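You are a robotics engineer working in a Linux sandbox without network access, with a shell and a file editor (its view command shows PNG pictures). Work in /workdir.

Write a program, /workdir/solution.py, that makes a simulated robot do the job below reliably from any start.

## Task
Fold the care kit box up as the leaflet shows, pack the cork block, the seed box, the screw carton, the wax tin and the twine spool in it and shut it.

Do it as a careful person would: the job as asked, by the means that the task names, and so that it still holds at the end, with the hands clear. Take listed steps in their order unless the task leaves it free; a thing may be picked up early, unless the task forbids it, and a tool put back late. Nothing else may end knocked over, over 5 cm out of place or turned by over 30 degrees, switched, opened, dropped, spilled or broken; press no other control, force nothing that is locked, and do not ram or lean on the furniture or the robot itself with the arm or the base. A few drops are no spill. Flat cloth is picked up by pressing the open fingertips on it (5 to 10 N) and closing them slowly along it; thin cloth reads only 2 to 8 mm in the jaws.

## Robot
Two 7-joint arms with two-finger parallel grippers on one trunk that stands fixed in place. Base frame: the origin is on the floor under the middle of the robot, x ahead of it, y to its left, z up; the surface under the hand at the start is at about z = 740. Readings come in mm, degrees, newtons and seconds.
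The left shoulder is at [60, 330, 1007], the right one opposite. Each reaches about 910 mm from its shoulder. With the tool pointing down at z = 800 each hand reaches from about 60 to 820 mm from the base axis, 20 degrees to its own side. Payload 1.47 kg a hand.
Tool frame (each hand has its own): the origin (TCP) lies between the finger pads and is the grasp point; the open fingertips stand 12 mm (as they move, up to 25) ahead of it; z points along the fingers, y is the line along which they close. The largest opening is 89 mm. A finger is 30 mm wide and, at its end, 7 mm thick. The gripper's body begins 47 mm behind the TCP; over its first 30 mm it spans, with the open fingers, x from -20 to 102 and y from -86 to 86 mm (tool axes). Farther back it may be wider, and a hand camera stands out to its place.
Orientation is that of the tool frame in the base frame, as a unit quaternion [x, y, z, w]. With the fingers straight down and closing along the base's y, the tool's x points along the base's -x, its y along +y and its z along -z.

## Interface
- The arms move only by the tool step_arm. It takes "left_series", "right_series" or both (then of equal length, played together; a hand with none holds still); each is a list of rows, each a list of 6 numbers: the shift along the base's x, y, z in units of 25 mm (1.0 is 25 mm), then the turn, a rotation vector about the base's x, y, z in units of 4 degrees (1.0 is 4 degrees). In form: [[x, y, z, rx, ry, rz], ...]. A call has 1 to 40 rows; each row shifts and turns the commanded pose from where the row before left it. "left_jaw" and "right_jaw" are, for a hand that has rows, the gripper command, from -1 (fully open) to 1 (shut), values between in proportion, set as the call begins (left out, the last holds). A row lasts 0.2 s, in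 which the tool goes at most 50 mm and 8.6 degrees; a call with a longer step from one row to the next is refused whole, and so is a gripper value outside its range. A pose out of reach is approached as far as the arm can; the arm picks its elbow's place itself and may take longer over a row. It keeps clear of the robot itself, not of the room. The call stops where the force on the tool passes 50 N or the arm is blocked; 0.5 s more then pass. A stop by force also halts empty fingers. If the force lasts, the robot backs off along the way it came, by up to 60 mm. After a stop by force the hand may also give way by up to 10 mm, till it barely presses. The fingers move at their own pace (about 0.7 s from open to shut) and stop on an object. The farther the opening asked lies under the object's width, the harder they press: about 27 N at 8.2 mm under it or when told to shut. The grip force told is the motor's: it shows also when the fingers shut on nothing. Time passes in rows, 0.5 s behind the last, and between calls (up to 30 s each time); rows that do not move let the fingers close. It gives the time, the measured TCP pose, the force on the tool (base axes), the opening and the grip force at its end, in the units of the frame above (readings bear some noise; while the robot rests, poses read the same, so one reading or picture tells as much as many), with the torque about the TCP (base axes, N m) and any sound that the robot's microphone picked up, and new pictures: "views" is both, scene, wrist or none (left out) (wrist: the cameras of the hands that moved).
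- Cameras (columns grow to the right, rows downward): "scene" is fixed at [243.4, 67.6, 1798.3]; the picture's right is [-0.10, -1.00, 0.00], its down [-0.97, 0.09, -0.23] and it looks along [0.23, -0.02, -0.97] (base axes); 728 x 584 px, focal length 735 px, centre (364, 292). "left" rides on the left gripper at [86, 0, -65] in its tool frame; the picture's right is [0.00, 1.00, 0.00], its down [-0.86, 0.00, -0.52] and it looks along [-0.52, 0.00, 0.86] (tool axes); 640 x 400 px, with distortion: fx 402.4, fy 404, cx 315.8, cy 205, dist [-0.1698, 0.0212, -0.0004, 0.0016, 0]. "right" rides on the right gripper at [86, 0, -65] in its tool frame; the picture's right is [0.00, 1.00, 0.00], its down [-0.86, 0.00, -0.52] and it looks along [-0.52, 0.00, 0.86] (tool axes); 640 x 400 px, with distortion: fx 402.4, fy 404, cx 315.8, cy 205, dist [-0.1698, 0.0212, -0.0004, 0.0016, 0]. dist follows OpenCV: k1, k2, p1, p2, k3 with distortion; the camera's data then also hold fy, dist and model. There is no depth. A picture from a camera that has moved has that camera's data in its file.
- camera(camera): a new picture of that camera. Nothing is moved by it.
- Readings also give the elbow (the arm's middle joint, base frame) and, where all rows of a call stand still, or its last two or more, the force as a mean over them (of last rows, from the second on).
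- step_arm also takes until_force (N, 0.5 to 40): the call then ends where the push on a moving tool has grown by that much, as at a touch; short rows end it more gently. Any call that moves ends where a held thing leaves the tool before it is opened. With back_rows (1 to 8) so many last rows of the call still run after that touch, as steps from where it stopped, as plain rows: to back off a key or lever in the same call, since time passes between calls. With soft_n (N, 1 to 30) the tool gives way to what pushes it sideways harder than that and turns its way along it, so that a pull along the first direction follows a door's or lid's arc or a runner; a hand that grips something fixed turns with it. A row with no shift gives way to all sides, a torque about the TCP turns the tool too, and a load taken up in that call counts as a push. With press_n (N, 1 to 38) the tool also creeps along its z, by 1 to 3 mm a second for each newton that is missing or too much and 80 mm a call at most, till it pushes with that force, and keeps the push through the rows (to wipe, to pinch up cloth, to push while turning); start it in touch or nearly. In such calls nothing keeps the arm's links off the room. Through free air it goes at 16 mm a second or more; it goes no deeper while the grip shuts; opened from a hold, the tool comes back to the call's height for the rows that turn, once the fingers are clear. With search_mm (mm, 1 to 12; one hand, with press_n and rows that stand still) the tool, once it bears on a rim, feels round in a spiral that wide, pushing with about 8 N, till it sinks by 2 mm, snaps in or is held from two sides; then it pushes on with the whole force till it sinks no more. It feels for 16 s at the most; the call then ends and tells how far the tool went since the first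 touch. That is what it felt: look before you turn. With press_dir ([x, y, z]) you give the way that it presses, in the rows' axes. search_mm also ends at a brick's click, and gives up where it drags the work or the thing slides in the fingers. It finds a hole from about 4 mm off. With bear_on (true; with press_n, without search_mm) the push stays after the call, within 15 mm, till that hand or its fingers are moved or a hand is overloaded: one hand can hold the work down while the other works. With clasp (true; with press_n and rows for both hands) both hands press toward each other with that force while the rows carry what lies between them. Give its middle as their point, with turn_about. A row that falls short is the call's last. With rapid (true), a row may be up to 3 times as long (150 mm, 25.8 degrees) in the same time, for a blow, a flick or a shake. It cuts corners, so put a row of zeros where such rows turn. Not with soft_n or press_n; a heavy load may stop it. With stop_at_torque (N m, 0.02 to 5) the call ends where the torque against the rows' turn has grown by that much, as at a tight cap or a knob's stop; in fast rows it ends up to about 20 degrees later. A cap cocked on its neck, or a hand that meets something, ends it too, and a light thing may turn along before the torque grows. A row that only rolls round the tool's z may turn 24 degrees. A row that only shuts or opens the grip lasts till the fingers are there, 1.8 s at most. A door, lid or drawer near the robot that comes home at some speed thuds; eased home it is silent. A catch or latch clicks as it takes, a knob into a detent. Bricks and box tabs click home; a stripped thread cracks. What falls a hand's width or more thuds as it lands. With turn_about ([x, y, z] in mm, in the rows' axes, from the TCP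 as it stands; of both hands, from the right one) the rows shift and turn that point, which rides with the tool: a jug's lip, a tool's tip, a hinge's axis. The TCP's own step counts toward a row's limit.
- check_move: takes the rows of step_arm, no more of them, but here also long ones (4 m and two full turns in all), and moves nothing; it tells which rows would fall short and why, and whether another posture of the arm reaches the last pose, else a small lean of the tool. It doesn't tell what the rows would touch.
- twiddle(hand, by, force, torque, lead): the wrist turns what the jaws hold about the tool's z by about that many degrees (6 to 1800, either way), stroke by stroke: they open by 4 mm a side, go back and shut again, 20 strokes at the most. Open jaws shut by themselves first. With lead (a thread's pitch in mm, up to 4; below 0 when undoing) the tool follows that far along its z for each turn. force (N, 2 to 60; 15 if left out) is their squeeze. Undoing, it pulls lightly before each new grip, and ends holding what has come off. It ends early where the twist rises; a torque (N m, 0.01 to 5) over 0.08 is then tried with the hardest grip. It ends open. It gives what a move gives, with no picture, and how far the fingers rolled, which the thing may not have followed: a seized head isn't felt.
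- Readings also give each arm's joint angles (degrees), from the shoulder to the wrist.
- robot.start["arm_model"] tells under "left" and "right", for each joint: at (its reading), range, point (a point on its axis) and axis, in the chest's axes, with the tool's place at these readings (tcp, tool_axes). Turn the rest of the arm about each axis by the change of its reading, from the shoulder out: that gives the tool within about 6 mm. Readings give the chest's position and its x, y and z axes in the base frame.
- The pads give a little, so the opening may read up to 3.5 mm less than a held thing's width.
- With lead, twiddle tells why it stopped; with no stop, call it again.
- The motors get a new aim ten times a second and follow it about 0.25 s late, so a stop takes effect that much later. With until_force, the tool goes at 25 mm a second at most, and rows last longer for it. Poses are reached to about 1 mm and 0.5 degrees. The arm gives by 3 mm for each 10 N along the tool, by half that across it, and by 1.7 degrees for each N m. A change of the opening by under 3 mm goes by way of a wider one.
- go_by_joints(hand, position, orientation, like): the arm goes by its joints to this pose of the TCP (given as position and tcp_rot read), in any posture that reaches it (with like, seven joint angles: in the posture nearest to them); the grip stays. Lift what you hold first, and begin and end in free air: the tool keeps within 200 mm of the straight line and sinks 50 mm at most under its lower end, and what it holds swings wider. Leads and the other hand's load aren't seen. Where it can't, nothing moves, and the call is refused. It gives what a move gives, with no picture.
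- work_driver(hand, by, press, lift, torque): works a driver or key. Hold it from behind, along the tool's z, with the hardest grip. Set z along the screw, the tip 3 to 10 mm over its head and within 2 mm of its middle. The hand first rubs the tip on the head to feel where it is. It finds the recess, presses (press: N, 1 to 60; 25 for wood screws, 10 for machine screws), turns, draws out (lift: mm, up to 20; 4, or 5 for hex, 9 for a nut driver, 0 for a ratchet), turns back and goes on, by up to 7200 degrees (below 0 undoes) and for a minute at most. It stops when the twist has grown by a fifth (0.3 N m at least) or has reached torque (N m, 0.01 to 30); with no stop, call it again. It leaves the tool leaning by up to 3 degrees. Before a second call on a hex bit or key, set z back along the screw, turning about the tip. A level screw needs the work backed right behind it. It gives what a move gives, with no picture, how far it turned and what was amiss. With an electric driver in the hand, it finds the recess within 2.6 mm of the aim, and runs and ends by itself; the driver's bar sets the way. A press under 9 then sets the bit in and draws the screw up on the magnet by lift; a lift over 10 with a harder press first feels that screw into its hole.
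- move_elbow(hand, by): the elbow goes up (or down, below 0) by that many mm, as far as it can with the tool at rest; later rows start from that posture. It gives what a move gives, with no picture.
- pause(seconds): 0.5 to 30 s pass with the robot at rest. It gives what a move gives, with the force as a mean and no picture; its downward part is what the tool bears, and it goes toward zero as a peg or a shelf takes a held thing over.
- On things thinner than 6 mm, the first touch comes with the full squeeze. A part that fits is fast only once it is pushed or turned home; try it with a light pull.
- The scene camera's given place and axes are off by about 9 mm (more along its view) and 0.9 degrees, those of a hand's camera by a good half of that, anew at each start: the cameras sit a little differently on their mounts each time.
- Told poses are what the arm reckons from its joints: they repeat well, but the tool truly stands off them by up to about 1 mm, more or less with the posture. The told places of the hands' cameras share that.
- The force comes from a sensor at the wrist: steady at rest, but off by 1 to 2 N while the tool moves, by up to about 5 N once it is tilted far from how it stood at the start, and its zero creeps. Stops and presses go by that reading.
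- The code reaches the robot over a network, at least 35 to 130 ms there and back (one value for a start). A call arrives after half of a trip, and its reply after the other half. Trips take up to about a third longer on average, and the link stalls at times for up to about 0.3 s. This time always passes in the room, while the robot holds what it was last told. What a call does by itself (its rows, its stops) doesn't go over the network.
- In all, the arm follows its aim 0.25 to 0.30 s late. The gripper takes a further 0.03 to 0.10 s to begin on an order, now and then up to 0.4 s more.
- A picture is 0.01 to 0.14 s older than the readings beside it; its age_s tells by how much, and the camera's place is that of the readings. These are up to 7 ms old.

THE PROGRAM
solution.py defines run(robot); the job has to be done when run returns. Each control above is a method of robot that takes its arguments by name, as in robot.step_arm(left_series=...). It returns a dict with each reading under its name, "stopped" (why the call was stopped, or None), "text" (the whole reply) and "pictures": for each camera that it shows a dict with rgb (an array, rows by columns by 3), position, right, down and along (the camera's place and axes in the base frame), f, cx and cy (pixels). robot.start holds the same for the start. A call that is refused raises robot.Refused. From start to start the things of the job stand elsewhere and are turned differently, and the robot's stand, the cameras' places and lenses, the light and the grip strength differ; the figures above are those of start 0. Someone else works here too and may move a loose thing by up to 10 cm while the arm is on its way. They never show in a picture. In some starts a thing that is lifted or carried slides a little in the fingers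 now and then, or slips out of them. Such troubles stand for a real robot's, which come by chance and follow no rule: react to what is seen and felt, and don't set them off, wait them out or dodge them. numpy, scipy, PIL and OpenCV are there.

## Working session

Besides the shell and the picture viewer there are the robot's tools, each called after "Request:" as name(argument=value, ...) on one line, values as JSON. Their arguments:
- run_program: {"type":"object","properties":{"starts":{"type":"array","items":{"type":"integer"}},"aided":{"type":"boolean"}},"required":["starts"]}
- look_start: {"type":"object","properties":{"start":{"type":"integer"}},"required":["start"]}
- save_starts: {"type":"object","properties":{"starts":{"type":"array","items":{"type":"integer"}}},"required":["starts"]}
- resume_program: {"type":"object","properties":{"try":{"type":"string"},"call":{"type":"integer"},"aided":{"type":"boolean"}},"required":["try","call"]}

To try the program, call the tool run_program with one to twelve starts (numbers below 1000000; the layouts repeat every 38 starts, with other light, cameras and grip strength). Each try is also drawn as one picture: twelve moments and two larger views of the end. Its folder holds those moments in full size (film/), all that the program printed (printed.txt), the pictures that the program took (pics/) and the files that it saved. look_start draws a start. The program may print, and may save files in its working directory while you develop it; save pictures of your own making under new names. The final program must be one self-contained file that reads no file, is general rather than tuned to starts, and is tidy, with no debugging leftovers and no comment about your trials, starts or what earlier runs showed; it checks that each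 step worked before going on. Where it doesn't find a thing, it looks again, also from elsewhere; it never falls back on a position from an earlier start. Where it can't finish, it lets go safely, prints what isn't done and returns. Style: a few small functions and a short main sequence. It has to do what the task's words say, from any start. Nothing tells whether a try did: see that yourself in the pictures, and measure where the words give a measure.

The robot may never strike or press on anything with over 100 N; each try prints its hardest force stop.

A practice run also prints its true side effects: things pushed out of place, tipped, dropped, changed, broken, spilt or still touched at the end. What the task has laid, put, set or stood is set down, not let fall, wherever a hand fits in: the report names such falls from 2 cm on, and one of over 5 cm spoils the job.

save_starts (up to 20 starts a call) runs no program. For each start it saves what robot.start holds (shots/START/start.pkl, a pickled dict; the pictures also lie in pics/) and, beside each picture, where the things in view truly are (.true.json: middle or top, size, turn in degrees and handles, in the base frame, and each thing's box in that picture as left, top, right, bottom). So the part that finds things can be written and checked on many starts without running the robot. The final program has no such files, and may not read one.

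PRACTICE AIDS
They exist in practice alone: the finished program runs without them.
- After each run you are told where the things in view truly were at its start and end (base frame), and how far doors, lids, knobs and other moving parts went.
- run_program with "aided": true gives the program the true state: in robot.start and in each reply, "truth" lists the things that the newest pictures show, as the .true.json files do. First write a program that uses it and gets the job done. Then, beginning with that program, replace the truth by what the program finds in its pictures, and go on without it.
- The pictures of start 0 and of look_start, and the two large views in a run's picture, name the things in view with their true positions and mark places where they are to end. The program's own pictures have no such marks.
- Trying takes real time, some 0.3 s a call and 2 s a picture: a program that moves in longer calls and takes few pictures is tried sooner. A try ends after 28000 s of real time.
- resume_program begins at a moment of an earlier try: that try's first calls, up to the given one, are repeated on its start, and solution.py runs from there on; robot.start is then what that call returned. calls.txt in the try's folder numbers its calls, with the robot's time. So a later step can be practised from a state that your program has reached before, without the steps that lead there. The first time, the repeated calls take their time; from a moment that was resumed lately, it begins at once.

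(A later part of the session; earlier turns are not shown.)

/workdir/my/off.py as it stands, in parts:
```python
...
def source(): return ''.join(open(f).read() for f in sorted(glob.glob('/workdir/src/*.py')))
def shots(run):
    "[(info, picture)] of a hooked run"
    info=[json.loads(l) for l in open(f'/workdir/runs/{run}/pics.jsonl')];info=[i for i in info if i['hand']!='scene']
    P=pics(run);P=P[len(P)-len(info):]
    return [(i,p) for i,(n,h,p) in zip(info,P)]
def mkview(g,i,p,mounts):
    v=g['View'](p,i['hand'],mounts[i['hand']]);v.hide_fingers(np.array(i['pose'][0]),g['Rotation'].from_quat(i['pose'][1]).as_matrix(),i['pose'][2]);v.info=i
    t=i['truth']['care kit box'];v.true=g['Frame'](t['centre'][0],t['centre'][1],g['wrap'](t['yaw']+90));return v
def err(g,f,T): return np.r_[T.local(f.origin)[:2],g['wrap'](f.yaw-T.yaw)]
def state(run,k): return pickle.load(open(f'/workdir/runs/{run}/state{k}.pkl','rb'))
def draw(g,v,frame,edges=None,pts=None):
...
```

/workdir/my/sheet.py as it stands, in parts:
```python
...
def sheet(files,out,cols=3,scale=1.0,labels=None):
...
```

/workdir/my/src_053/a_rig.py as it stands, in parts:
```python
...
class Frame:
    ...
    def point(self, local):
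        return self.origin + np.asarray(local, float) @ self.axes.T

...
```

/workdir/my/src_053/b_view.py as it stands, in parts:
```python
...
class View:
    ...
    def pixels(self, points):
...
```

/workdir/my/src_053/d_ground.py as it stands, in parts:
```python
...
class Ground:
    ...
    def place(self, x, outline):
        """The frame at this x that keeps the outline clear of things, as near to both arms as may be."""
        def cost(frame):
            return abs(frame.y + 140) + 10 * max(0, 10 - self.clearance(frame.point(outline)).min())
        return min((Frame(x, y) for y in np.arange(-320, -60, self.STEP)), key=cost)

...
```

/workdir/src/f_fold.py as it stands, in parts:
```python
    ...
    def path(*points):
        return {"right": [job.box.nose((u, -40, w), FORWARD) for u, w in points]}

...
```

```bash
cd /workdir; grep -E "recognise|PIC" runs/057_start23/log.txt | cut -c1-120 | sed -n 10,60p; cat > /tmp/t10.py <<'E'
import sys; sys.path.insert(0,'/workdir/my')
from off import *; from sheet import sheet
g={}; exec(source(),g)
run='057_start23'; st=state(run,6); print(st['mounts'])
ims=[]
for i,p in shots(run):
    if i['n'] in (127,150) or ('survey' in i['where'] and i['hand']=='right'):
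        v=mkview(g,i,p,st['mounts'])
        E=g['BLANK'] if i['n']<140 else np.vstack([g['BLANK'],g['on_side']('right',g['TRAY'])])
        ims.append(draw(g,v,v.true,E))
sheet(ims,'/tmp/s.png',2,1.0,[str(k) for k in range(len(ims))])
E
python3 /tmp/t10.py
```

```text
28 look<locate<place_blank PIC right box 507.0 -86.0 -10.0 
   recognise True err [-1.2  2.1 -0.1] agree 0.61 was off [-13.  -12.9   4.3]
33 look<locate<place_blank PIC right box 472.0 -116.0 -4.0 
   recognise True err [1.5 2.1 0.1] agree 0.69 was off [-11.1 -12.8   4. ]
38 look<locate<place_blank PIC right box 466.0 -123.0 -2.0 
   recognise True err [1.5 2.5 0.1] agree 0.69 was off [-5.8 -5.2  2. ]
41 look<locate<confirm PIC right box 466.0 -123.0 -2.0 
   recognise True err [1.3 2.3 0.1] agree 0.76 was off [1.5 2.5 0.1]
45 look<locate<confirm PIC right box 466.0 -123.0 -2.0 
   recognise True err [1.5 2.1 0.1] agree 0.78 was off [1.3 2.3 0.1]
54 look<locate<fold_side PIC right box 467.0 -124.0 -2.0 rs=84 rbe=-10
   recognise True err [0.9 1.7 0.1] agree 0.81 was off [0.5 3.  0.1]
58 look<locate<confirm PIC left box 467.0 -123.0 -2.0 rs=84 rbe=-10 rfe=-10
   recognise True err [ 0.7 -0.6  0.2] agree 0.83 was off [0.9 0.7 0.1]
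62 look<locate<confirm PIC left box 467.0 -123.0 -2.0 rs=84 rbe=-10 rfe=-10
   recognise True err [ 0.5 -0.6  0.2] agree 0.82 was off [ 0.7 -0.6  0.2]
71 look<locate<fold_side PIC left box 468.0 -123.0 -2.0 rs=84 rbe=-10 rfe=-10 ls=82 lbe=-5
   recognise True err [ 0.3 -0.1  0.2] agree 0.83 was off [-0.5 -0.6  0.2]
75 look<locate<confirm PIC left box 467.0 -123.0 -2.0 rs=84 rbe=-10 rfe=-10 ls=82 lbe=-5
   recognise True err [1.4 0.  0.2] agree 0.95 was off [ 1.3 -0.1  0.2]
79 look<locate<confirm PIC left box 468.0 -123.0 -2.0 rs=84 rbe=-10 rfe=-10 ls=82 lbe=-5
   recognise True err [ 0.5 -0.2  0.2] agree 0.79 was off [ 0.4 -0.   0.2]
87 look<locate<fold_ears PIC left box 468.0 -122.0 -2.0 rs=84 rbe=-10 rfe=-10 lfe=82 lbe=82 ls=79
   recognise True err [ 1.4 -1.6  0.2] agree 0.79 was off [ 0.5 -1.2  0.2]
91 look<locate<confirm PIC right box 468.0 -123.0 -2.0 ls=79 lfe=82 lbe=82 rs=84 rbe=-10
   recognise True err [ 1.2  1.3 -0. ] agree 0.83 was off [ 1.3 -0.6  0.2]
95 look<locate<confirm PIC right box 469.0 -123.0 -2.0 ls=79 lfe=82 lbe=82 rs=84 rbe=-10
   recognise True err [0.5 1.1 0.1] agree 0.83 was off [ 0.2  1.3 -0. ]
103 look<locate<fold_ears PIC right box 469.0 -123.0 -2.0 ls=79 lfe=82 lbe=82 rfe=83 rbe=83 rs=81
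   recognise True err [ 1.5  0.7 -0. ] agree 0.83 was off [0.5 1.1 0.1]
107 look<locate<confirm PIC right box 469.0 -123.0 -2.0 lbe=82 ls=79 lfe=82 rs=81 rbe=83 rfe=83
   recognise True err [1.3 0.9 0.1] agree 0.79 was off [ 1.5  0.7 -0. ]
111 look<locate<confirm PIC right box 469.0 -123.0 -2.0 lbe=82 ls=79 lfe=82 rs=81 rbe=83
   recognise True err [0.8 1.4 0.1] agree 0.84 was off [1.3 0.9 0.1]
119 look<locate<crease_front_wall PIC right box 471.0 -124.0 -1.0 lbe=82 ls=79 lfe=82 rs=81 rbe=83 fw=3
   recognise True err [0.2 0.6 0. ] agree 0.68 was off [-1.2  2.3 -0.9]
123 look<locate<confirm PIC right box 470.0 -124.0 -1.0 lbe=82 ls=79 lfe=82 rbe=83 rs=81 fw=3
   recognise True err [-2.2  2.2 -0.1] agree 0.66 was off [1.2 0.6 0. ]
127 look<locate<confirm PIC right box 470.0 -124.0 -1.0 lbe=82 ls=79 lfe=82 rbe=83 rs=81 fw=3
   recognise True err [-1.5  2.1 -0.1] agree 0.63 was off [-2.2  2.2 -0.1]
136 look<locate<roll_inner_wall PIC left box 473.0 -126.0 0.0 rfe=92 fw=82 iw=5 wt=69 rs=82 rbe=82 lfe=93 lbe=82
   recognise True err [1.1 0.1 0.3] agree 0.90 was off [-4.4  4.1 -1.1]
150 look<locate<lock_front_wall PIC right box 474.0 -127.0 0.0 rbe=82 rs=89 ls=89 lfe=90 lbe=82 rfe=90 wt=81
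   recognise True err [-1.9  2.6 -0.5] agree 0.66 was off [0.1 1.1 0.3]
155 look<locate<confirm PIC right box 474.0 -127.0 0.0 lbe=82 ls=89 lfe=90 wt=81 iw=98 rbe=82 fw=89 rs=89
   recognise True err [-2.   2.3 -0.4] agree 0.66 was off [-1.9  2.6 -0.5]
159 look<locate<confirm PIC right box 474.0 -127.0 0.0 lbe=82 ls=89 lfe=90 iw=98 wt=81 fw=89 rbe=82
   recognise True err [-1.3  2.6 -0.5] agree 0.70 was off [-2.   2.3 -0.4]
168 look<locate<roll_inner_wall PIC left box 474.0 -127.0 0.0 rfe=90 iw=96 fw=89 wt=83 rs=89 rbe=82 lfe=90 lbe=82
   recognise True err [ 2.6  0.  -0.4] agree 0.86 was off [-1.3  2.6 -0.5]
182 look<locate<lock_front_wall PIC right box 477.0 -126.0 0.0 rbe=82 rs=89 ls=89 lbe=82 lfe=90 rfe=90 wt=84
{'left': array([-4.9,  0.8,  8.6, -0.4,  0.6, -0.5]), 'right': array([ 1.3, -5.5, 12.1, -0.2,  0.1,  0.1])}
```

View /tmp/s.png

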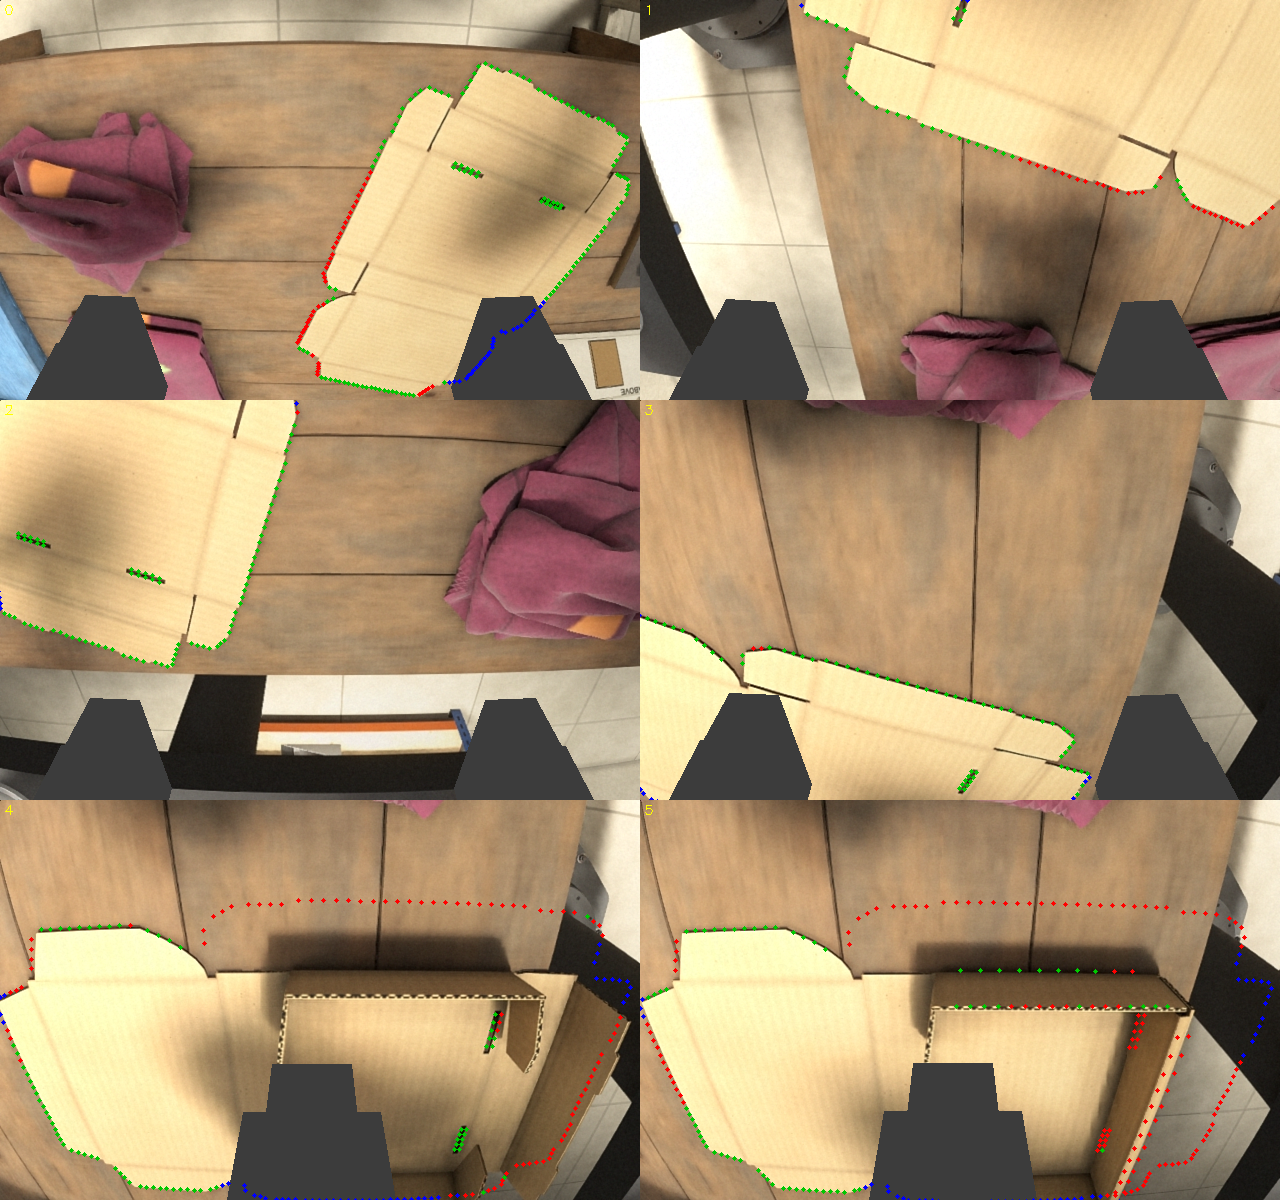

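```bash
cd /workdir; cat > /tmp/t11.py <<'E'
import sys; sys.path.insert(0,'/workdir/my')
from off import *; from sheet import sheet
from scipy.optimize import least_squares
g={}; exec(source(),g)
np.set_printoptions(precision=2)
for run in sys.argv[1:]:
  st=state(run,1); print(run,st['mounts'])
  S=shots(run)
  for hand in ('right','left'):
    V=[mkview(g,i,p,st['mounts']) for i,p in S if i['hand']==hand and ('survey' in i['where'] or 'place_blank' in i['where'])]
    print(hand,len(V),V[0].picture['f'],V[0].picture['dist'])
    for extra in (0,1):
        m=np.r_[st['mounts'][hand],0,0,0]; f0=(V[0].picture['f'],V[0].picture['fy'],list(V[0].picture['dist']))
        frames=[g['Frame'](*st['box']) if 'survey' in v.info['where'] else v.true for v in V]
        ids=[0 if 'survey' in v.info['where'] else k for k,v in enumerate(V)]
        def setm(m):
            for v in V:
                v.place(m[:6]); v.picture['f']=f0[0]*(1+m[6]/100); v.picture['fy']=f0[1]*(1+m[6]/100); v.picture['dist']=[f0[2][0]+m[7]/100]+f0[2][1:]
        d=np.zeros((len(V),3))
        for window in (6,4,2.5,2):
            setm(m); marks=[]
            for k,v in enumerate(V):
                F=frames[k]; F=g['Frame'](F.x+d[ids[k],0],F.y+d[ids[k],1],F.yaw+d[ids[k],2])
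                E=g['BLANK']; o=g['trace'](v,E,F,window)[0]; M,o=E[np.isfinite(o)],o[np.isfinite(o),None]
                sp=M[:,:3]+o*M[:,3:]; px=v.pixels(F.point(sp)); al=v.pixels(F.point(sp+np.cross(M[:,3:],g['UP'])))-px
                marks.append((M[:,:3],px,al[:,::-1]*[1,-1]/np.linalg.norm(al,axis=1,keepdims=True)))
            def mis(x):
                mm=x[:9].copy(); 
                if not extra: mm[6:]=0
                setm(mm); dd=x[9:].reshape(-1,3); out=[]
                for k,v in enumerate(V):
                    F=frames[k]; F=g['Frame'](F.x+dd[ids[k],0],F.y+dd[ids[k],1],F.yaw+dd[ids[k],2]); P,px,ac=marks[k]
                    out.append(((v.pixels(F.point(P))-px)*ac).sum(1))
                return np.concatenate(out+[x[:9]*.05,x[9:]*1])
            r=least_squares(mis,np.r_[m,d.ravel()],loss='cauchy',f_scale=window/3,x_scale='jac'); m=r.x[:9]; d=r.x[9:].reshape(-1,3)
        print('  extra',extra,m,'rms %.2f'%np.sqrt(np.mean(np.clip(r.fun,-3,3)**2)),len(r.fun))
        setm(np.zeros(9))
E
python3 /tmp/t11.py 057_start23 057_start9 057_start6
```

```text
057_start23 {'left': array([-4.93,  0.75,  8.56, -0.35,  0.64, -0.45]), 'right': array([ 1.26, -5.48, 12.13, -0.25,  0.09,  0.06])}
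right 7 402.4 [-0.17  0.02 -0.    0.    0.  ]
  extra 0 [ 1.56 -4.09  9.37 -0.01  0.03  0.06 -0.   -0.    0.  ] rms 0.27 887
  extra 1 [ 1.44 -4.32  8.56 -0.05  0.05  0.05  0.21  0.02  0.  ] rms 0.26 888
left 5 402.4 [-0.17  0.02 -0.    0.    0.  ]
  extra 0 [-4.54  0.99  8.28 -0.31  0.56 -0.41  0.    0.   -0.  ] rms 0.27 606
  extra 1 [-4.32  0.47  6.63 -0.41  0.52 -0.39  0.59 -0.24 -0.  ] rms 0.23 605
057_start9 {'left': array([-3.16,  0.38, -9.13, -0.69,  0.5 , -0.43]), 'right': array([-1.93, -3.01,  3.27, -0.59,  0.09, -0.1 ])}
right 40 402.4 [-0.17  0.02 -0.    0.    0.  ]
  extra 0 [-2.09 -2.76  3.83 -0.53  0.13 -0.15 -0.    0.    0.  ] rms 0.27 6694
  extra 1 [-1.96 -2.88  2.58 -0.56  0.1  -0.13  0.26  0.17  0.  ] rms 0.25 6687
left 5 402.4 [-0.17  0.02 -0.    0.    0.  ]
  extra 0 [-3.24  0.9  -9.51 -0.61  0.52 -0.5  -0.   -0.    0.  ] rms 0.25 473
  extra 1 [-3.36  1.03 -8.73 -0.59  0.55 -0.52 -0.29  0.17  0.  ] rms 0.25 473
057_start6 {'left': array([ 0.16,  3.7 ,  8.47,  0.18, -0.37,  0.42]), 'right': array([-1.13, -7.97,  2.77, -0.19,  0.13,  0.3 ])}
right 5 402.4 [-0.17  0.02 -0.    0.    0.  ]
  extra 0 [-3.74 -7.58  2.81 -0.1   0.59 -0.42  0.    0.    0.  ] rms 0.40 776
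  extra 1 [-4.16 -7.65  1.36 -0.12  0.66 -0.5   0.24  0.38  0.  ] rms 0.37 775
left 5 402.4 [-0.17  0.02 -0.    0.    0.  ]
  extra 0 [ 0.85  4.32  7.75  0.27 -0.53  0.58  0.    0.    0.  ] rms 0.28 449
  extra 1 [ 1.04  4.01  6.23  0.2  -0.56  0.57  0.53 -0.18 -0.  ] rms 0.27 449
```

```bash
cd /workdir; cat > /tmp/t12.py <<'E'
import sys; sys.path.insert(0,'/workdir/my')
from off import *; from sheet import sheet
g={}; exec(source(),g)
np.set_printoptions(precision=2)
for run in sys.argv[1:]:
    S=[(i,p) for i,p in shots(run) if 'survey' in i['where']][:9]
    mounts={h:np.zeros(6) for h in g['SIDE']}
    V=[mkview(g,i,p,mounts) for i,p in S]; T=V[-1].true
    b=g['search'](V,g['BLANK'][::2],g['Frame'](540,-100),320,range(-180,180,3),4)
    print(run)
    for w in (10,7,4,2.5,2,4,2.5,2,4,2.5,2):
        b=g['refine'](V,g['BLANK'],b,mounts,windows=(w,))
        print(w,err(g,b,T),mounts['left'],mounts['right'],[round(g['agreement']([v for v in V if v.hand==h],g['BLANK'],b),2) for h in g['SIDE']])
E
python3 /tmp/t12.py 057_start23 057_start6
```

```text
057_start23
10 [-0.14  0.82  0.4 ] [-4.87  0.92  8.38 -0.32  0.62 -0.49] [ 1.5  -3.24 11.53  0.08  0.07  0.04] [np.float64(0.99), np.float64(0.79)]
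7 [-0.16  0.96  0.44] [-4.91  0.93  8.47 -0.31  0.64 -0.49] [ 1.03 -5.06 11.87 -0.19  0.11  0.05] [np.float64(0.99), np.float64(0.96)]
4 [-0.12  0.94  0.43] [-4.93  0.83  8.52 -0.33  0.64 -0.48] [ 1.13 -5.08 11.89 -0.2   0.1   0.06] [np.float64(0.99), np.float64(0.96)]
2.5 [-0.08  0.9   0.44] [-4.9   0.77  8.57 -0.35  0.64 -0.46] [ 1.1  -5.38 12.05 -0.24  0.1   0.06] [np.float64(0.99), np.float64(0.95)]
2 [-0.06  0.86  0.44] [-4.93  0.75  8.56 -0.35  0.64 -0.45] [ 1.26 -5.48 12.13 -0.25  0.09  0.06] [np.float64(0.99), np.float64(0.95)]
4 [-0.12  0.93  0.43] [-4.93  0.85  8.53 -0.33  0.64 -0.49] [ 1.05 -5.15 11.94 -0.21  0.11  0.05] [np.float64(0.99), np.float64(0.96)]
2.5 [-0.07  0.88  0.43] [-4.87  0.77  8.59 -0.35  0.63 -0.46] [ 1.17 -5.39 12.06 -0.24  0.1   0.06] [np.float64(0.99), np.float64(0.95)]
2 [-0.08  0.85  0.44] [-4.91  0.8   8.55 -0.34  0.64 -0.46] [ 1.35 -5.49 12.07 -0.25  0.08  0.06] [np.float64(0.99), np.float64(0.95)]
4 [-0.11  0.93  0.43] [-4.95  0.85  8.54 -0.33  0.64 -0.48] [ 0.95 -5.14 12.   -0.2   0.12  0.06] [np.float64(0.99), np.float64(0.95)]
2.5 [-0.08  0.88  0.44] [-4.91  0.78  8.58 -0.35  0.64 -0.47] [ 1.1  -5.4  12.08 -0.24  0.11  0.05] [np.float64(0.99), np.float64(0.95)]
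2 [-0.07  0.85  0.43] [-4.9   0.79  8.53 -0.35  0.64 -0.45] [ 1.29 -5.48 12.09 -0.25  0.09  0.06] [np.float64(0.99), np.float64(0.95)]
057_start6
10 [ 0.33  0.33 -0.57] [ 0.05  3.76  8.13  0.18 -0.39  0.47] [-0.32 -7.18  2.56 -0.14  0.04  0.2 ] [np.float64(1.0), np.float64(0.89)]
7 [ 0.56  0.59 -0.49] [-0.06  3.62  8.25  0.16 -0.35  0.42] [-1.14 -7.83  2.85 -0.17  0.14  0.22] [np.float64(1.0), np.float64(0.99)]
4 [ 0.55  0.61 -0.51] [ 0.03  3.65  8.31  0.17 -0.36  0.42] [-1.09 -7.77  2.86 -0.16  0.13  0.25] [np.float64(1.0), np.float64(0.99)]
2.5 [ 0.55  0.75 -0.55] [ 0.13  3.69  8.4   0.18 -0.37  0.42] [-1.1  -7.86  2.84 -0.17  0.13  0.27] [np.float64(1.0), np.float64(0.98)]
2 [ 0.53  0.88 -0.58] [ 0.16  3.7   8.47  0.18 -0.37  0.42] [-1.13 -7.97  2.77 -0.19  0.13  0.3 ] [np.float64(1.0), np.float64(0.98)]
4 [ 0.55  0.61 -0.51] [ 0.06  3.63  8.34  0.16 -0.36  0.42] [-1.14 -7.74  2.89 -0.16  0.14  0.26] [np.float64(1.0), np.float64(0.99)]
2.5 [ 0.55  0.74 -0.55] [ 0.16  3.67  8.42  0.17 -0.37  0.42] [-1.09 -7.86  2.86 -0.17  0.13  0.28] [np.float64(1.0), np.float64(0.99)]
2 [ 0.54  0.87 -0.57] [ 0.12  3.76  8.46  0.18 -0.36  0.42] [-1.11 -7.97  2.78 -0.18  0.13  0.3 ] [np.float64(1.0), np.float64(0.98)]
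4 [ 0.56  0.61 -0.52] [ 0.02  3.64  8.31  0.16 -0.36  0.42] [-1.12 -7.78  2.9  -0.16  0.14  0.26] [np.float64(1.0), np.float64(0.99)]
2.5 [ 0.55  0.74 -0.55] [ 0.13  3.68  8.4   0.17 -0.37  0.42] [-1.14 -7.86  2.85 -0.17  0.14  0.28] [np.float64(1.0), np.float64(0.98)]
2 [ 0.55  0.87 -0.58] [ 0.12  3.75  8.51  0.18 -0.36  0.42] [-1.13 -7.98  2.8  -0.19  0.14  0.3 ] [np.float64(1.0), np.float64(0.98)]
```

```bash
cd /workdir; cat > /tmp/t13.py <<'E'
import sys; sys.path.insert(0,'/workdir/my')
from off import *
from scipy.optimize import least_squares
from multiprocessing import Pool
g={}; exec(source(),g)
np.set_printoptions(precision=1,sign=' ',floatmode='fixed')
Frame=g['Frame']; E=g['BLANK']; H=['left','right']
def fit(V,ids,F0,m,loose):
    m=np.r_[m['left'],m['right']]; n=len(F0); x=np.r_[m,np.zeros(3*n+3*len(V))]
    def frames(x):
        d=x[12:12+3*n].reshape(-1,3); e=x[12+3*n:].reshape(-1,3)*(1 if loose else 0)
        for v in V: v.place(x[:6] if v.hand=='left' else x[6:12])
        return [Frame(*(np.array([F0[i].x,F0[i].y,F0[i].yaw])+d[i]+e[k])) for k,i in enumerate(ids)]
    for window in (4,2.5,2):
        marks=[]
        for v,F in zip(V,frames(x)):
            o=g['trace'](v,E,F,window)[0]; M,o=E[np.isfinite(o)],o[np.isfinite(o),None]
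            sp=M[:,:3]+o*M[:,3:]; px=v.pixels(F.point(sp)); al=v.pixels(F.point(sp+np.cross(M[:,3:],g['UP'])))-px
            marks.append((M[:,:3],px,al[:,::-1]*[1,-1]/np.linalg.norm(al,axis=1,keepdims=True)))
        def mis(x):
            return np.concatenate([((v.pixels(F.point(P))-px)*ac).sum(1) for v,F,(P,px,ac) in zip(V,frames(x),marks)]+[x[:12+3*n]*.05,(x[12+3*n:].reshape(-1,3)*[1,1,5]*(loose or 1)).ravel()])
        x=least_squares(mis,x,loss='soft_l1' if loose else 'cauchy',f_scale=window/3,x_scale='jac').x
    return dict(left=x[:6],right=x[6:12])
def one(run):
    st=state(run,1); S=shots(run); out=run+'\n'
    sv=[mkview(g,i,p,st['mounts']) for i,p in S if 'survey' in i['where']]
    work=[(i,p) for i,p in S if 'confirm' in i['where']]
    wr=[x for x in work if x[0]['hand']=='right']; wl=[x for x in work if x[0]['hand']=='left']
    b=Frame(*st['box']); M={'A':st['mounts']}
    M['B']=fit(sv,[0]*len(sv),[b],st['mounts'],1.0)
    ex=[mkview(g,*wr[1],st['mounts']),mkview(g,*wl[0],st['mounts'])]
    M['C']=fit(sv+ex,[0]*len(sv)+[1,2],[b,ex[0].true,ex[1].true],st['mounts'],0)
    M['D']=fit(sv+ex,[0]*len(sv)+[1,2],[b,ex[0].true,ex[1].true],st['mounts'],1.0)
    res={}
    for k,m in M.items():
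        out+='  %s L%s R%s'%(k,m['left'],m['right']); res[k]=[]
        for W in (wl[:4],wr[:4]):
            es=[];ag=[]
            for i,p in W:
                v=mkview(g,i,p,m); EE=E[np.isfinite(g['trace'](v,E,v.true,5)[0])&((np.abs(E[:,1])<103)|(E[:,0]>130))]
                f=g['refine']([v],EE,v.true); es.append(err(g,f,v.true)); o=g['trace'](v,EE,f,3)[0]; ag.append(np.sqrt(np.nanmean(np.clip(o,-2,2)**2)))
            out+=' %s %.2f'%(np.mean(es,0),np.mean(ag)); res[k].append([*np.mean(es,0),np.mean(ag)])
        out+='\n'
    return out,res
with Pool(4) as P:
    R=P.map(one,sys.argv[1:])
for o,_ in R: print(o,end='')
np.set_printoptions(precision=2)
for k in 'ABCD':
    a=np.array([r[k] for _,r in R]); print(k,'mean',a.mean(0).ravel(),'std',a.std(0).ravel())
E
nproc; time python3 /tmp/t13.py 057_start{6,10,13,14,19,23,24} 052_start{0,1,3,5}
```

```text
2
057_start6
  A L[ 0.2  3.7  8.5  0.2 -0.4  0.4] R[-1.1 -8.0  2.8 -0.2  0.1  0.3] [ 0.5 -1.2  0.4] 0.39 [ 0.5  1.6  0.1] 0.82
  B L[ 0.9  5.0  7.6  0.4 -0.5  0.4] R[-1.3 -7.2  2.6 -0.1  0.2  0.2] [ 0.2 -1.5  0.4] 0.30 [ 0.4  1.9  0.3] 0.83
  C L[ 0.2  4.0  8.4  0.2 -0.4  0.4] R[-1.5 -7.7  3.0 -0.1  0.2  0.3] [ 0.5 -1.3  0.4] 0.33 [ 0.6  1.7  0.1] 0.48
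  D L[ 0.9  4.8  7.8  0.4 -0.5  0.4] R[-1.7 -7.1  2.8 -0.1  0.2  0.2] [ 0.2 -1.4  0.4] 0.27 [ 0.5  1.9  0.2] 0.62
057_start10
  A L[-1.3 -2.5 -0.3  0.2 -0.5 -0.1] R[-1.5 -4.5  0.8 -0.3 -0.2  0.3] [ 0.2 -0.1  0.1] 0.79 [ 0.5  0.5  0.1] 0.57
  B L[-0.8 -1.6 -0.4  0.4 -0.5 -0.1] R[-1.4 -3.4  0.8 -0.2 -0.2  0.2] [ 0.3 -0.3  0.2] 0.41 [ 0.4  0.9  0.2] 0.52
  C L[-1.0 -2.2 -0.1  0.3 -0.5 -0.1] R[-1.5 -4.2  1.0 -0.3 -0.2  0.3] [ 0.3 -0.1  0.2] 0.50 [ 0.6  0.5  0.0] 0.39
  D L[-0.8 -1.6 -0.2  0.4 -0.5 -0.1] R[-1.5 -3.3  1.0 -0.2 -0.2  0.2] [ 0.4 -0.2  0.2] 0.34 [ 0.4  0.9  0.2] 0.37
057_start13
  A L[ 7.2 -3.2  3.8 -0.3  0.7  0.0] R[-0.1 -3.8 -6.0  0.1  0.5 -0.3] [ 0.4 -0.4 -0.3] 1.06 [-0.7  0.8 -0.7] 0.80
  B L[ 8.9 -1.8  3.2 -0.0  0.4  0.0] R[ 0.1 -2.3 -6.2  0.3  0.5 -0.4] [ 0.2 -0.8 -0.4] 0.55 [-1.0  1.2 -0.5] 0.67
  C L[ 8.0 -2.4  3.7 -0.1  0.6 -0.0] R[-0.0 -3.2 -5.7  0.2  0.4 -0.3] [ 0.3 -0.6 -0.3] 0.61 [-0.5  0.9 -0.7] 0.40
  D L[ 9.2 -1.5  3.3 -0.0  0.4  0.0] R[-0.3 -2.2 -5.9  0.3  0.5 -0.4] [ 0.1 -0.8 -0.4] 0.46 [-0.9  1.2 -0.5] 0.41
057_start14
  A L[-7.8 -0.4  7.8  0.4 -0.1 -0.1] R[-1.5  0.5  5.4 -0.3  0.7  0.0] [-0.4 -0.4  0.5] 0.84 [-0.8  0.2  0.2] 0.82
  B L[-7.2  0.9  7.8  0.6 -0.2 -0.2] R[-1.8  1.3  5.4 -0.2  0.7 -0.1] [-0.5 -0.5  0.6] 0.44 [-0.9  0.5  0.3] 0.70
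  C L[-7.4  0.6  7.7  0.6 -0.1 -0.2] R[-1.4  0.2  6.1 -0.3  0.7  0.1] [-0.5 -0.5  0.6] 0.47 [-0.4 -0.1  0.1] 0.49
  D L[-6.9  1.0  7.5  0.7 -0.2 -0.2] R[-1.9  1.4  5.8 -0.2  0.7 -0.1] [-0.5 -0.6  0.6] 0.40 [-0.7  0.4  0.3] 0.43
057_start19
  A L[ 0.1 -1.4 -1.5 -0.5 -0.5  0.8] R[ 0.1 -5.8 -8.2  0.2  0.3  0.9] [-1.3  0.9 -1.2] 0.46 [-1.4  0.2 -0.7] 0.39
  B L[-1.5 -1.5 -0.9 -0.5 -0.2  0.3] R[-0.8 -5.6 -8.5  0.3  0.5  0.4] [-0.4  0.9 -0.7] 0.53 [-2.1  0.5 -0.2] 0.38
  C L[ 0.1 -1.6 -1.4 -0.5 -0.5  0.8] R[ 0.4 -5.9 -8.2  0.2  0.3  0.9] [-1.3  1.0 -1.2] 0.45 [-1.4  0.2 -0.7] 0.35
  D L[-1.5 -1.6 -1.0 -0.5 -0.2  0.3] R[-0.8 -5.6 -8.3  0.3  0.5  0.4] [-0.4  0.9 -0.7] 0.52 [-2.0  0.4 -0.2] 0.32
057_start23
  A L[-4.9  0.8  8.6 -0.4  0.6 -0.5] R[ 1.3 -5.5 12.1 -0.2  0.1  0.1] [ 0.7 -0.4  0.2] 0.89 [ 1.1  1.4  0.1] 0.84
  B L[-4.2  1.3  8.2 -0.3  0.6 -0.4] R[ 1.6 -3.5  9.1  0.1  0.1  0.1] [ 0.7 -0.5  0.2] 0.80 [-0.2  2.1  0.1] 0.35
  C L[-4.6  0.9  8.7 -0.3  0.6 -0.5] R[ 2.5 -5.1 10.5 -0.2 -0.1  0.2] [ 0.8 -0.4  0.2] 0.68 [ 0.5  1.5 -0.0] 0.42
  D L[-3.8  1.3  8.5 -0.2  0.5 -0.4] R[ 1.5 -3.6  9.2  0.1  0.1  0.1] [ 0.9 -0.5  0.2] 0.45 [-0.2  2.1  0.1] 0.32
057_start24
  A L[ 0.7 -2.4 -2.1 -0.2 -0.2 -0.0] R[-2.6  1.3 -2.3 -0.4 -0.3  0.5] [ 0.1 -0.3 -0.3] 0.40 [ 0.2  1.2 -0.4] 0.46
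  B L[ 1.3 -1.5 -3.1 -0.1 -0.2 -0.1] R[-3.3  1.5 -2.5 -0.3 -0.2  0.2] [-0.0 -0.8 -0.1] 0.59 [-0.1  1.3 -0.1] 0.63
  C L[ 0.8 -2.2 -2.3 -0.2 -0.2 -0.0] R[-2.8  1.3 -2.0 -0.4 -0.3  0.5] [ 0.1 -0.5 -0.2] 0.40 [ 0.3  1.1 -0.4] 0.29
  D L[ 1.3 -1.7 -2.8 -0.1 -0.3 -0.1] R[-3.7  1.4 -2.2 -0.3 -0.2  0.3] [-0.0 -0.7 -0.1] 0.48 [-0.0  1.2 -0.1] 0.34
052_start0
  A L[ 0.6 -3.0  2.0 -0.3  0.6 -0.1] R[ 1.0 -2.2 -4.7 -0.4  0.2  1.1] [-0.0 -1.3  0.1] 0.75 [-1.5  0.1 -0.0] 0.62
  B L[ 2.6 -0.9  2.2  0.0  0.3 -0.1] R[ 1.3 -1.7 -4.8 -0.4  0.2  1.2] [-0.2 -1.9  0.0] 0.78 [-1.4  0.4 -0.1] 0.66
  C L[ 1.8 -1.8  3.2 -0.1  0.4 -0.1] R[ 1.2 -2.1 -4.4 -0.4  0.2  1.2] [ 0.0 -1.6  0.0] 0.60 [-1.3  0.1 -0.1] 0.41
  D L[ 2.9 -0.4  2.3  0.1  0.2 -0.1] R[ 0.9 -1.8 -4.6 -0.4  0.2  1.2] [-0.2 -1.9  0.1] 0.46 [-1.4  0.3 -0.1] 0.47
052_start1
  A L[-0.3 -2.4 -1.6 -0.1 -0.3 -0.2] R[ 2.3 -3.7  4.5 -0.5 -0.3  0.2] [-1.3 -0.6  0.2] 0.34 [-1.9 -0.7  0.2] 0.60
  B L[-0.7 -2.6 -1.5 -0.2 -0.2 -0.3] R[ 1.9 -3.4  4.4 -0.4 -0.3  0.2] [-1.2 -0.6  0.3] 0.39 [-2.0 -0.6  0.2] 0.56
  C L[-0.3 -2.4 -1.4 -0.1 -0.3 -0.2] R[ 2.3 -3.7  4.7 -0.5 -0.3  0.2] [-1.3 -0.6  0.3] 0.30 [-1.8 -0.7  0.2] 0.50
  D L[-0.6 -2.6 -1.3 -0.1 -0.3 -0.3] R[ 1.9 -3.5  4.6 -0.4 -0.3  0.2] [-1.2 -0.6  0.3] 0.29 [-1.8 -0.6  0.2] 0.45
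052_start3
  A L[-1.9 -7.6  0.8 -0.8  0.3 -0.4] R[ 1.2  4.7 -7.1  0.1 -0.1  0.3] [-1.4 -1.0  0.7] 0.66 [-0.6 -0.4  0.6] 0.63
  B L[-0.2 -6.5 -0.1 -0.6  0.1 -0.1] R[ 1.8  4.6 -7.2  0.0 -0.2  0.6] [-1.8 -0.9  0.4] 0.48 [-0.3 -0.5  0.3] 0.60
  C L[-1.6 -7.3  1.1 -0.8  0.3 -0.4] R[ 1.0  4.6 -7.0  0.0 -0.0  0.3] [-1.3 -1.0  0.7] 0.35 [-0.6 -0.4  0.6] 0.54
  D L[-0.2 -6.6  0.2 -0.6  0.1 -0.1] R[ 1.3  4.4 -7.0  0.0 -0.1  0.6] [-1.8 -0.8  0.4] 0.33 [-0.3 -0.5  0.3] 0.43
052_start5
  A L[-1.9 -0.6  2.3  0.0  0.5 -0.3] R[ 2.0  0.5 -5.0  0.2  0.4 -0.8] [-2.0 -1.1  0.8] 0.34 [-1.7 -0.9  0.8] 0.43
  B L[-1.1 -0.6  2.1  0.1  0.3 -0.1] R[ 2.8  0.6 -5.0  0.2  0.2 -0.7] [-2.1 -1.1  0.7] 0.34 [-1.5 -0.9  0.6] 0.41
  C L[-1.9 -0.6  2.4  0.0  0.5 -0.3] R[ 2.1  0.5 -4.9  0.2  0.4 -0.9] [-1.9 -1.1  0.8] 0.29 [-1.7 -1.0  0.8] 0.40
  D L[-1.1 -0.6  2.2  0.1  0.3 -0.1] R[ 2.8  0.6 -4.9  0.2  0.2 -0.7] [-2.1 -1.0  0.7] 0.30 [-1.5 -0.9  0.6] 0.39
A mean [-0.40 -0.53  0.12  0.63 -0.56  0.37  0.02  0.64] std [ 0.88  0.60  0.54  0.24  0.98  0.80  0.43  0.16]
B mean [-0.46 -0.72  0.14  0.51 -0.79  0.61  0.10  0.57] std [ 0.87  0.67  0.39  0.16  0.83  0.95  0.28  0.14]
C mean [-0.39 -0.61  0.13  0.45 -0.52  0.35 -0.00  0.42] std [ 0.87  0.65  0.54  0.13  0.90  0.83  0.44  0.07]
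D mean [-0.42 -0.69  0.14  0.39 -0.72  0.57  0.09  0.41] std [ 0.88  0.66  0.39  0.08  0.84  0.95  0.28  0.08]
real	2m16.794s
user	2m31.690s
sys	0m2.428s
```

```bash
cd /workdir; grep -H -E "TROUBLE" runs/04[7-9]*/log.txt runs/05*/log.txt | grep -E "pack" | cut -c1-150; grep -H "left the tool" runs/04[7-9]*/log.txt runs/05*/log.txt | grep -E "carry|put" | cut -c1-220; cat runs/057_start13/printed.txt
```

```text
runs/049_start1/log.txt:TROUBLE Trouble("the seed box doesn't go down in the box") put<pack
runs/049_start1/log.txt:TROUBLE Trouble("the fingers don't get round the seed box") pick<pack
runs/052_start1/log.txt:TROUBLE Trouble('the seed box has left the hand') carry<put<pack
runs/052_start3/log.txt:TROUBLE Trouble("the twine spool doesn't show from close by") aim<pick<pack
runs/052_start3/log.txt:TROUBLE Trouble("the twine spool doesn't show from close by") aim<pick<pack
runs/052_start3/log.txt:TROUBLE Trouble("the twine spool doesn't show from close by") aim<pick<pack
runs/053_start17/log.txt:TROUBLE Trouble('the wax tin is not in the hand') pick<pack
runs/057_start13/log.txt:TROUBLE Trouble('the cork block has left the hand') carry<put<pack
runs/057_start13/log.txt:TROUBLE Trouble('the place is out of reach') move<aim<pick<pack
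runs/057_start13/log.txt:TROUBLE Trouble('the place is out of reach') move<aim<pick<pack
runs/057_start14/log.txt:TROUBLE Trouble("the seed box doesn't show from close by") aim<pick<pack
runs/057_start19/log.txt:TROUBLE Trouble('the seed box is not in the hand') pick<pack
runs/057_start24/log.txt:TROUBLE Trouble('the seed box is not in the hand') pick<pack
runs/048_start4/log.txt:215 t441 put<pack<pack_goods L [-21.8 -56.5  57.4] F[ 0.4 -0.2  0.2] g0.0 !! stopped in row 10 (left hand): the held thing left the tool; the commanded pose is now the measured one
runs/052_start1/log.txt:275 t530 carry<put<pack L [-17.7 213.7  58.3] F[-1.5 -1.8 -0.7] g0.0 !! stopped in row 10 (left hand): the held thing left the tool; the commanded pose is now the measured one
Stopped: the place is out of reach. Not done: packing the cork block; packing the seed box; packing the screw carton; packing the wax tin; packing the twine spool; shutting the lid.
```

```bash
cd /workdir; sed -n '/==== step 12/,/==== step 13/p' runs/052_start1/log.txt | cut -c1-170 | sed 's/ rs=.*//; s/ rlw=.*//' | head -48; grep -n -B8 -A14 "^215 " runs/048_start4/log.txt | cut -c1-170; grep -n -B12 -A6 "doesn't go down" runs/049_start1/log.txt | cut -c1-200
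```

```text
==== step 12 packing the seed box after call 263 t 510.3 03:14:59
264 t511 pack L [-18.4 190.2 146.5] F[ 0.1  0.1 -1. ] g40.8
265 t514 locate<confirm<pack R [  19.5 -130.9  146.6] F[-0.4 -0.   0. ] g0.0
266 look<locate<confirm PIC right box 469.0 -140.0 0.0
   recognise True err [-0.5 -0.6 -0.3] agree 0.94 was off [-0.8 -0.1 -0.3]
267 t516 pack R [  20.8 -278.5  146.1] F[-0.4 -0.   0. ] g0.0
268 t519 aim<pick<pack L [  8.9 433.  145.1] F[-0.1  0.1 -0.8] g88.7
269 t520 aim<pick<pack L [  9.4 432.6 100.6] F[ 0.1  0.1 -0.7] g88.7
270 look<aim<pick PIC left box 469.0 -140.0 0.0
   spot seed box True q0.99 err [-0.5  0.5  0. ] floor 12.0 true [480.0, 292.0, 762.0] 0
271 t522 pick<pack L [  9.9 432.5  57.6] F[-0.1 -0.3 -1.1] g54.1
272 t524 pick<pack L [  8.5 433.7  14.3] F[-0.3  0.2 -1. ] g54.1
273 t526 grip<pick<pack L [  8.6 433.8  14.8] F[-0.2  0.2 -0.9] g35.4
274 t527 carry<pick<pack L [  9.3 433.3  57.6] F[-0.2  0.1 -0.9] g35.4
275 t530 carry<put<pack L [-17.7 213.7  58.3] F[-1.5 -1.8 -0.7] g0.0 !! stopped in row 10 (left hand): the held thing left the tool; the commanded pose is now the measure
TROUBLE Trouble('the seed box has left the hand') carry<put<pack
276 t532 let_go<let_go L [-16.7 217.2 145.8] F[-0.2 -0.  -1.2] g0.0
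277 t533 let_go<let_go R [  20.3 -279.6  146. ] F[-0.5 -0.1  0.1] g0.0
278 t534 pack L [-20.2 190.8 145.2] F[-0.   0.1 -1.3] g0.0
279 t537 locate<confirm<pack R [  20.3 -131.1  146.4] F[-0.3 -0.   0.1] g0.0
280 look<locate<confirm PIC right box 469.0 -140.0 0.0
   recognise True err [-0.3 -0.7 -0.3] agree 0.94 was off [-0.5 -0.6 -0.3]
281 t540 pack R [  20.2 -279.4  145.8] F[-0.3  0.2  0.3] g0.0
282 t542 look_for<aim<pick L [-40.5 290.6 229.5] F[-0.   0.2 -1.2] g88.7
283 look<look_for<aim PIC left box 469.0 -140.0 0.0
   spot seed box True q0.98 err [-0.5  0.   0. ] floor 12.0 true [468.0, 183.0, 762.0] 0
284 t544 aim<pick<pack L [ -2.2 323.4 147.2] F[-0.2 -0.4 -1.2] g88.7
285 t545 aim<pick<pack L [ -3.4 323.7  99.9] F[-0.1  0.2 -0.8] g88.7
286 look<aim<pick PIC left box 469.0 -140.0 0.0
   spot seed box True q0.99 err [-0.5  0.5  0. ] floor 12.0 true [468.0, 183.0, 762.0] 0
287 t546 pick<pack L [ -3.6 324.7  58.1] F[-0.   0.4 -1. ] g54.1
288 t548 pick<pack L [ -2.5 323.4  13.5] F[-0.2 -0.2 -1.6] g54.1
289 t550 grip<pick<pack L [ -2.  323.8  13.7] F[ 0.1  0.1 -1. ] g35.4
290 t552 carry<pick<pack L [ -3.2 324.2  58.4] F[-0.2  0.1 -1.1] g35.4
291 t554 carry<put<pack L [-20.  189.7  57.5] F[-0.6  0.1 -0.9] g35.4
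292 t555 carry<put<pack L [-20.5 189.3  58.4] F[ 0.  -0.1 -0.8] g35.4
293 t558 carry<put<pack L [-22.4 -55.9  58.3] F[-0.   0.3 -1.4] g35.4
294 t562 put<pack L [-22.2 -54.9   4.6] F[ 0.2  0.2 -0.8] g35.4 !! stopped in row 15 (left hand): the force on the tool changed by as much as was asked; the commanded pos
295 t563 grip<put<pack L [-22.2 -54.9   4.6] F[-0.   0.1 -1.2] g43.2
296 t566 put<pack L [-18.8 189.5 147. ] F[-0.2 -0.2 -1.3] g43.2
==== step 13 packing the screw carton after call 296 t 566.4 03:15:58
252-208 look<pick<pack PIC left box 469.0 -140.0 0.0 rlw=86 rs=89 llw=87 rbe=85 rfe=90 lbe=84
253-   spot seed box True err [-1.5  1.5  1. ] floor 12.0 true [634.0, 265.0, 762.0] 0
254-209 t426 pick<pack<pack_goods L [163.7 407.2  58. ] F[ 0.5 -0.4  0. ] g53.9
255-210 t429 pick<pack<pack_goods L [163.2 405.4  13.9] F[ 0.3 -0.4 -0.1] g53.9
256-211 t431 grip<pick<pack L [163.  405.6  13.8] F[ 0.3 -0.5  0. ] g35.1
257-212 t432 pick<pack<pack_goods L [164.2 406.4  58.3] F[ 0.3 -0.4 -0.1] g35.1
258-213 t435 put<pack<pack_goods L [-19.7 190.8  58.2] F[ 0.5 -0.5 -0.2] g35.1
259-214 t438 put<pack<pack_goods L [-20.  189.6  57.8] F[ 0.4 -0.2 -0.1] g35.1
260:215 t441 put<pack<pack_goods L [-21.8 -56.5  57.4] F[ 0.4 -0.2  0.2] g0.0 !! stopped in row 10 (left hand): the held thing left the tool; the commanded pose is now th
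261-216 t443 let_go<pack<pack_goods L [-21.7 -57.  146. ] F[ 0.2 -0.4 -0.4] g0.0
262-217 t444 let_go<pack<pack_goods R [  10.9 -340.1  180.2] F[0.3 0.1 0.4] g0.0
263-218 t445 rise<look_for<pack L [-21.7 -57.  145.8] F[ 0.4 -0.4  0. ] g0.0
264-219 t447 look_for<pack<pack_goods L [-39.5 291.  230.7] F[ 0.  -0.6  0. ] g88.7
265-220 look<look_for<pack PIC left box 469.0 -140.0 0.0 rlw=86 rs=89 ls=89 llw=87 lfe=90 rbe=85 rfe=90
266-   spot seed box True err [-2. 11. 16.] floor 12.0 true [446.0, -152.0, 753.0] 0
267-   TRUTH USED
268-221 t448 rise<pack<pack_goods L [-38.7 291.  230.5] F[ 0.3 -0.2 -0.1] g88.7
269-222 t451 pick<pack<pack_goods L [-22.9 -12.5 146.7] F[ 0.3 -0.3  0. ] g88.7
270-223 t452 pick<pack<pack_goods L [-22.5 -11.5 100.4] F[ 0.4 -0.3 -0.1] g88.7
271-224 look<pick<pack PIC left box 469.0 -140.0 0.0 wt=84 iw=95 fw=89 rfe=90 rs=89 lfe=90 rbe=85 ls=89 bw=40
272-   spot seed box True err [1.5 1.5 0. ] floor 1.35 true [446.0, -152.0, 753.0] 0
273-225 t454 pick<pack<pack_goods L [-22.4 -11.3  56.7] F[ 0.4 -0.4  0. ] g53.9
274-226 t457 pick<pack<pack_goods L [-20.2 -10.5   2.8] F[ 0.3 -0.3  0.1] g53.9
351-274 t533 aim<pick<pack L [  6.  434.2 145.9] F[-0.3  0.2 -0.8] g88.7
352-275 t534 aim<pick<pack L [  7.1 433.2  99.4] F[-0.5 -0.2 -0.8] g88.7
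353-276 look<aim<pick PIC left box 470.0 -141.0 0.0 rs=89 rlw=87 rbe=84 wt=86 l=8 iw=93 bw=40
354-   spot seed box True q0.99 err [-1.  0.  0.] floor 12.0 true [480.0, 292.0, 762.0] 0
355-277 t536 pick<pack L [  7.  433.6  57.8] F[-0.1  0.1 -0.9] g54.1
356-278 t538 pick<pack L [  6.1 432.9  14.2] F[-0.5 -0.  -1.1] g54.1
357-279 t540 grip<pick<pack L [  6.  433.   14.2] F[-0.4  0.1 -0.7] g35.4
358-280 t541 carry<pick<pack L [  6.  434.5  58.5] F[-0.2 -0.1 -1.2] g35.4
359-281 t544 carry<put<pack L [-19.5 190.8  56.6] F[ 0.1  0.2 -1.3] g35.4
360-282 t545 carry<put<pack L [-20.1 189.1  58.5] F[-0.2  0.1 -1.5] g35.4
361-283 t547 carry<put<pack L [-22.6  26.8  57.9] F[-0.4 -0.1 -1.3] g35.4 !! left hand out of reach, approached as far as the arm can: row 7 (row 7: joint 1 at its end (1 is at the shoulder); short by
362-284 t548 put<pack L [-21.3  27.1  57.5] F[-0.   0.2 -1.1] g35.4 !! left hand out of reach, approached as far as the arm can: row 1 (row 1: joint 1 at its end (1 is at the shoulder); short by 4.0 m
363:TROUBLE Trouble("the seed box doesn't go down in the box") put<pack
364-285 t551 let_go<let_go L [-20.7  26.6  26.9] F[-0.2  0.4 -0.2] g35.4 !! stopped in row 11 (left hand): the force on the tool changed by as much as was asked; the commanded pose now lies on the row
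365-286 t553 grip<let_go<let_go L [-20.9  27.4  26.5] F[-0.1  0.3 -0.7] g47.3
366-287 t554 let_go<let_go L [-19.   29.   96.7] F[-0.2 -0.1 -1.1] g47.3 !! left hand out of reach, approached as far as the arm can: row 4 (row 4: joint 1 at its end (1 is at the shoulder); short by 
367-288 t555 let_go<let_go R [  20.  -279.5  146.4] F[-0.2 -0.1  0.2] g0.0
368-289 t557 pack L [-20.4 189.8 145.4] F[ 0.  -0.1 -1. ] g47.3
369-290 t559 locate<confirm<pack R [  19.6 -129.6  145.4] F[-0.2  0.2  0.4] g0.0
```

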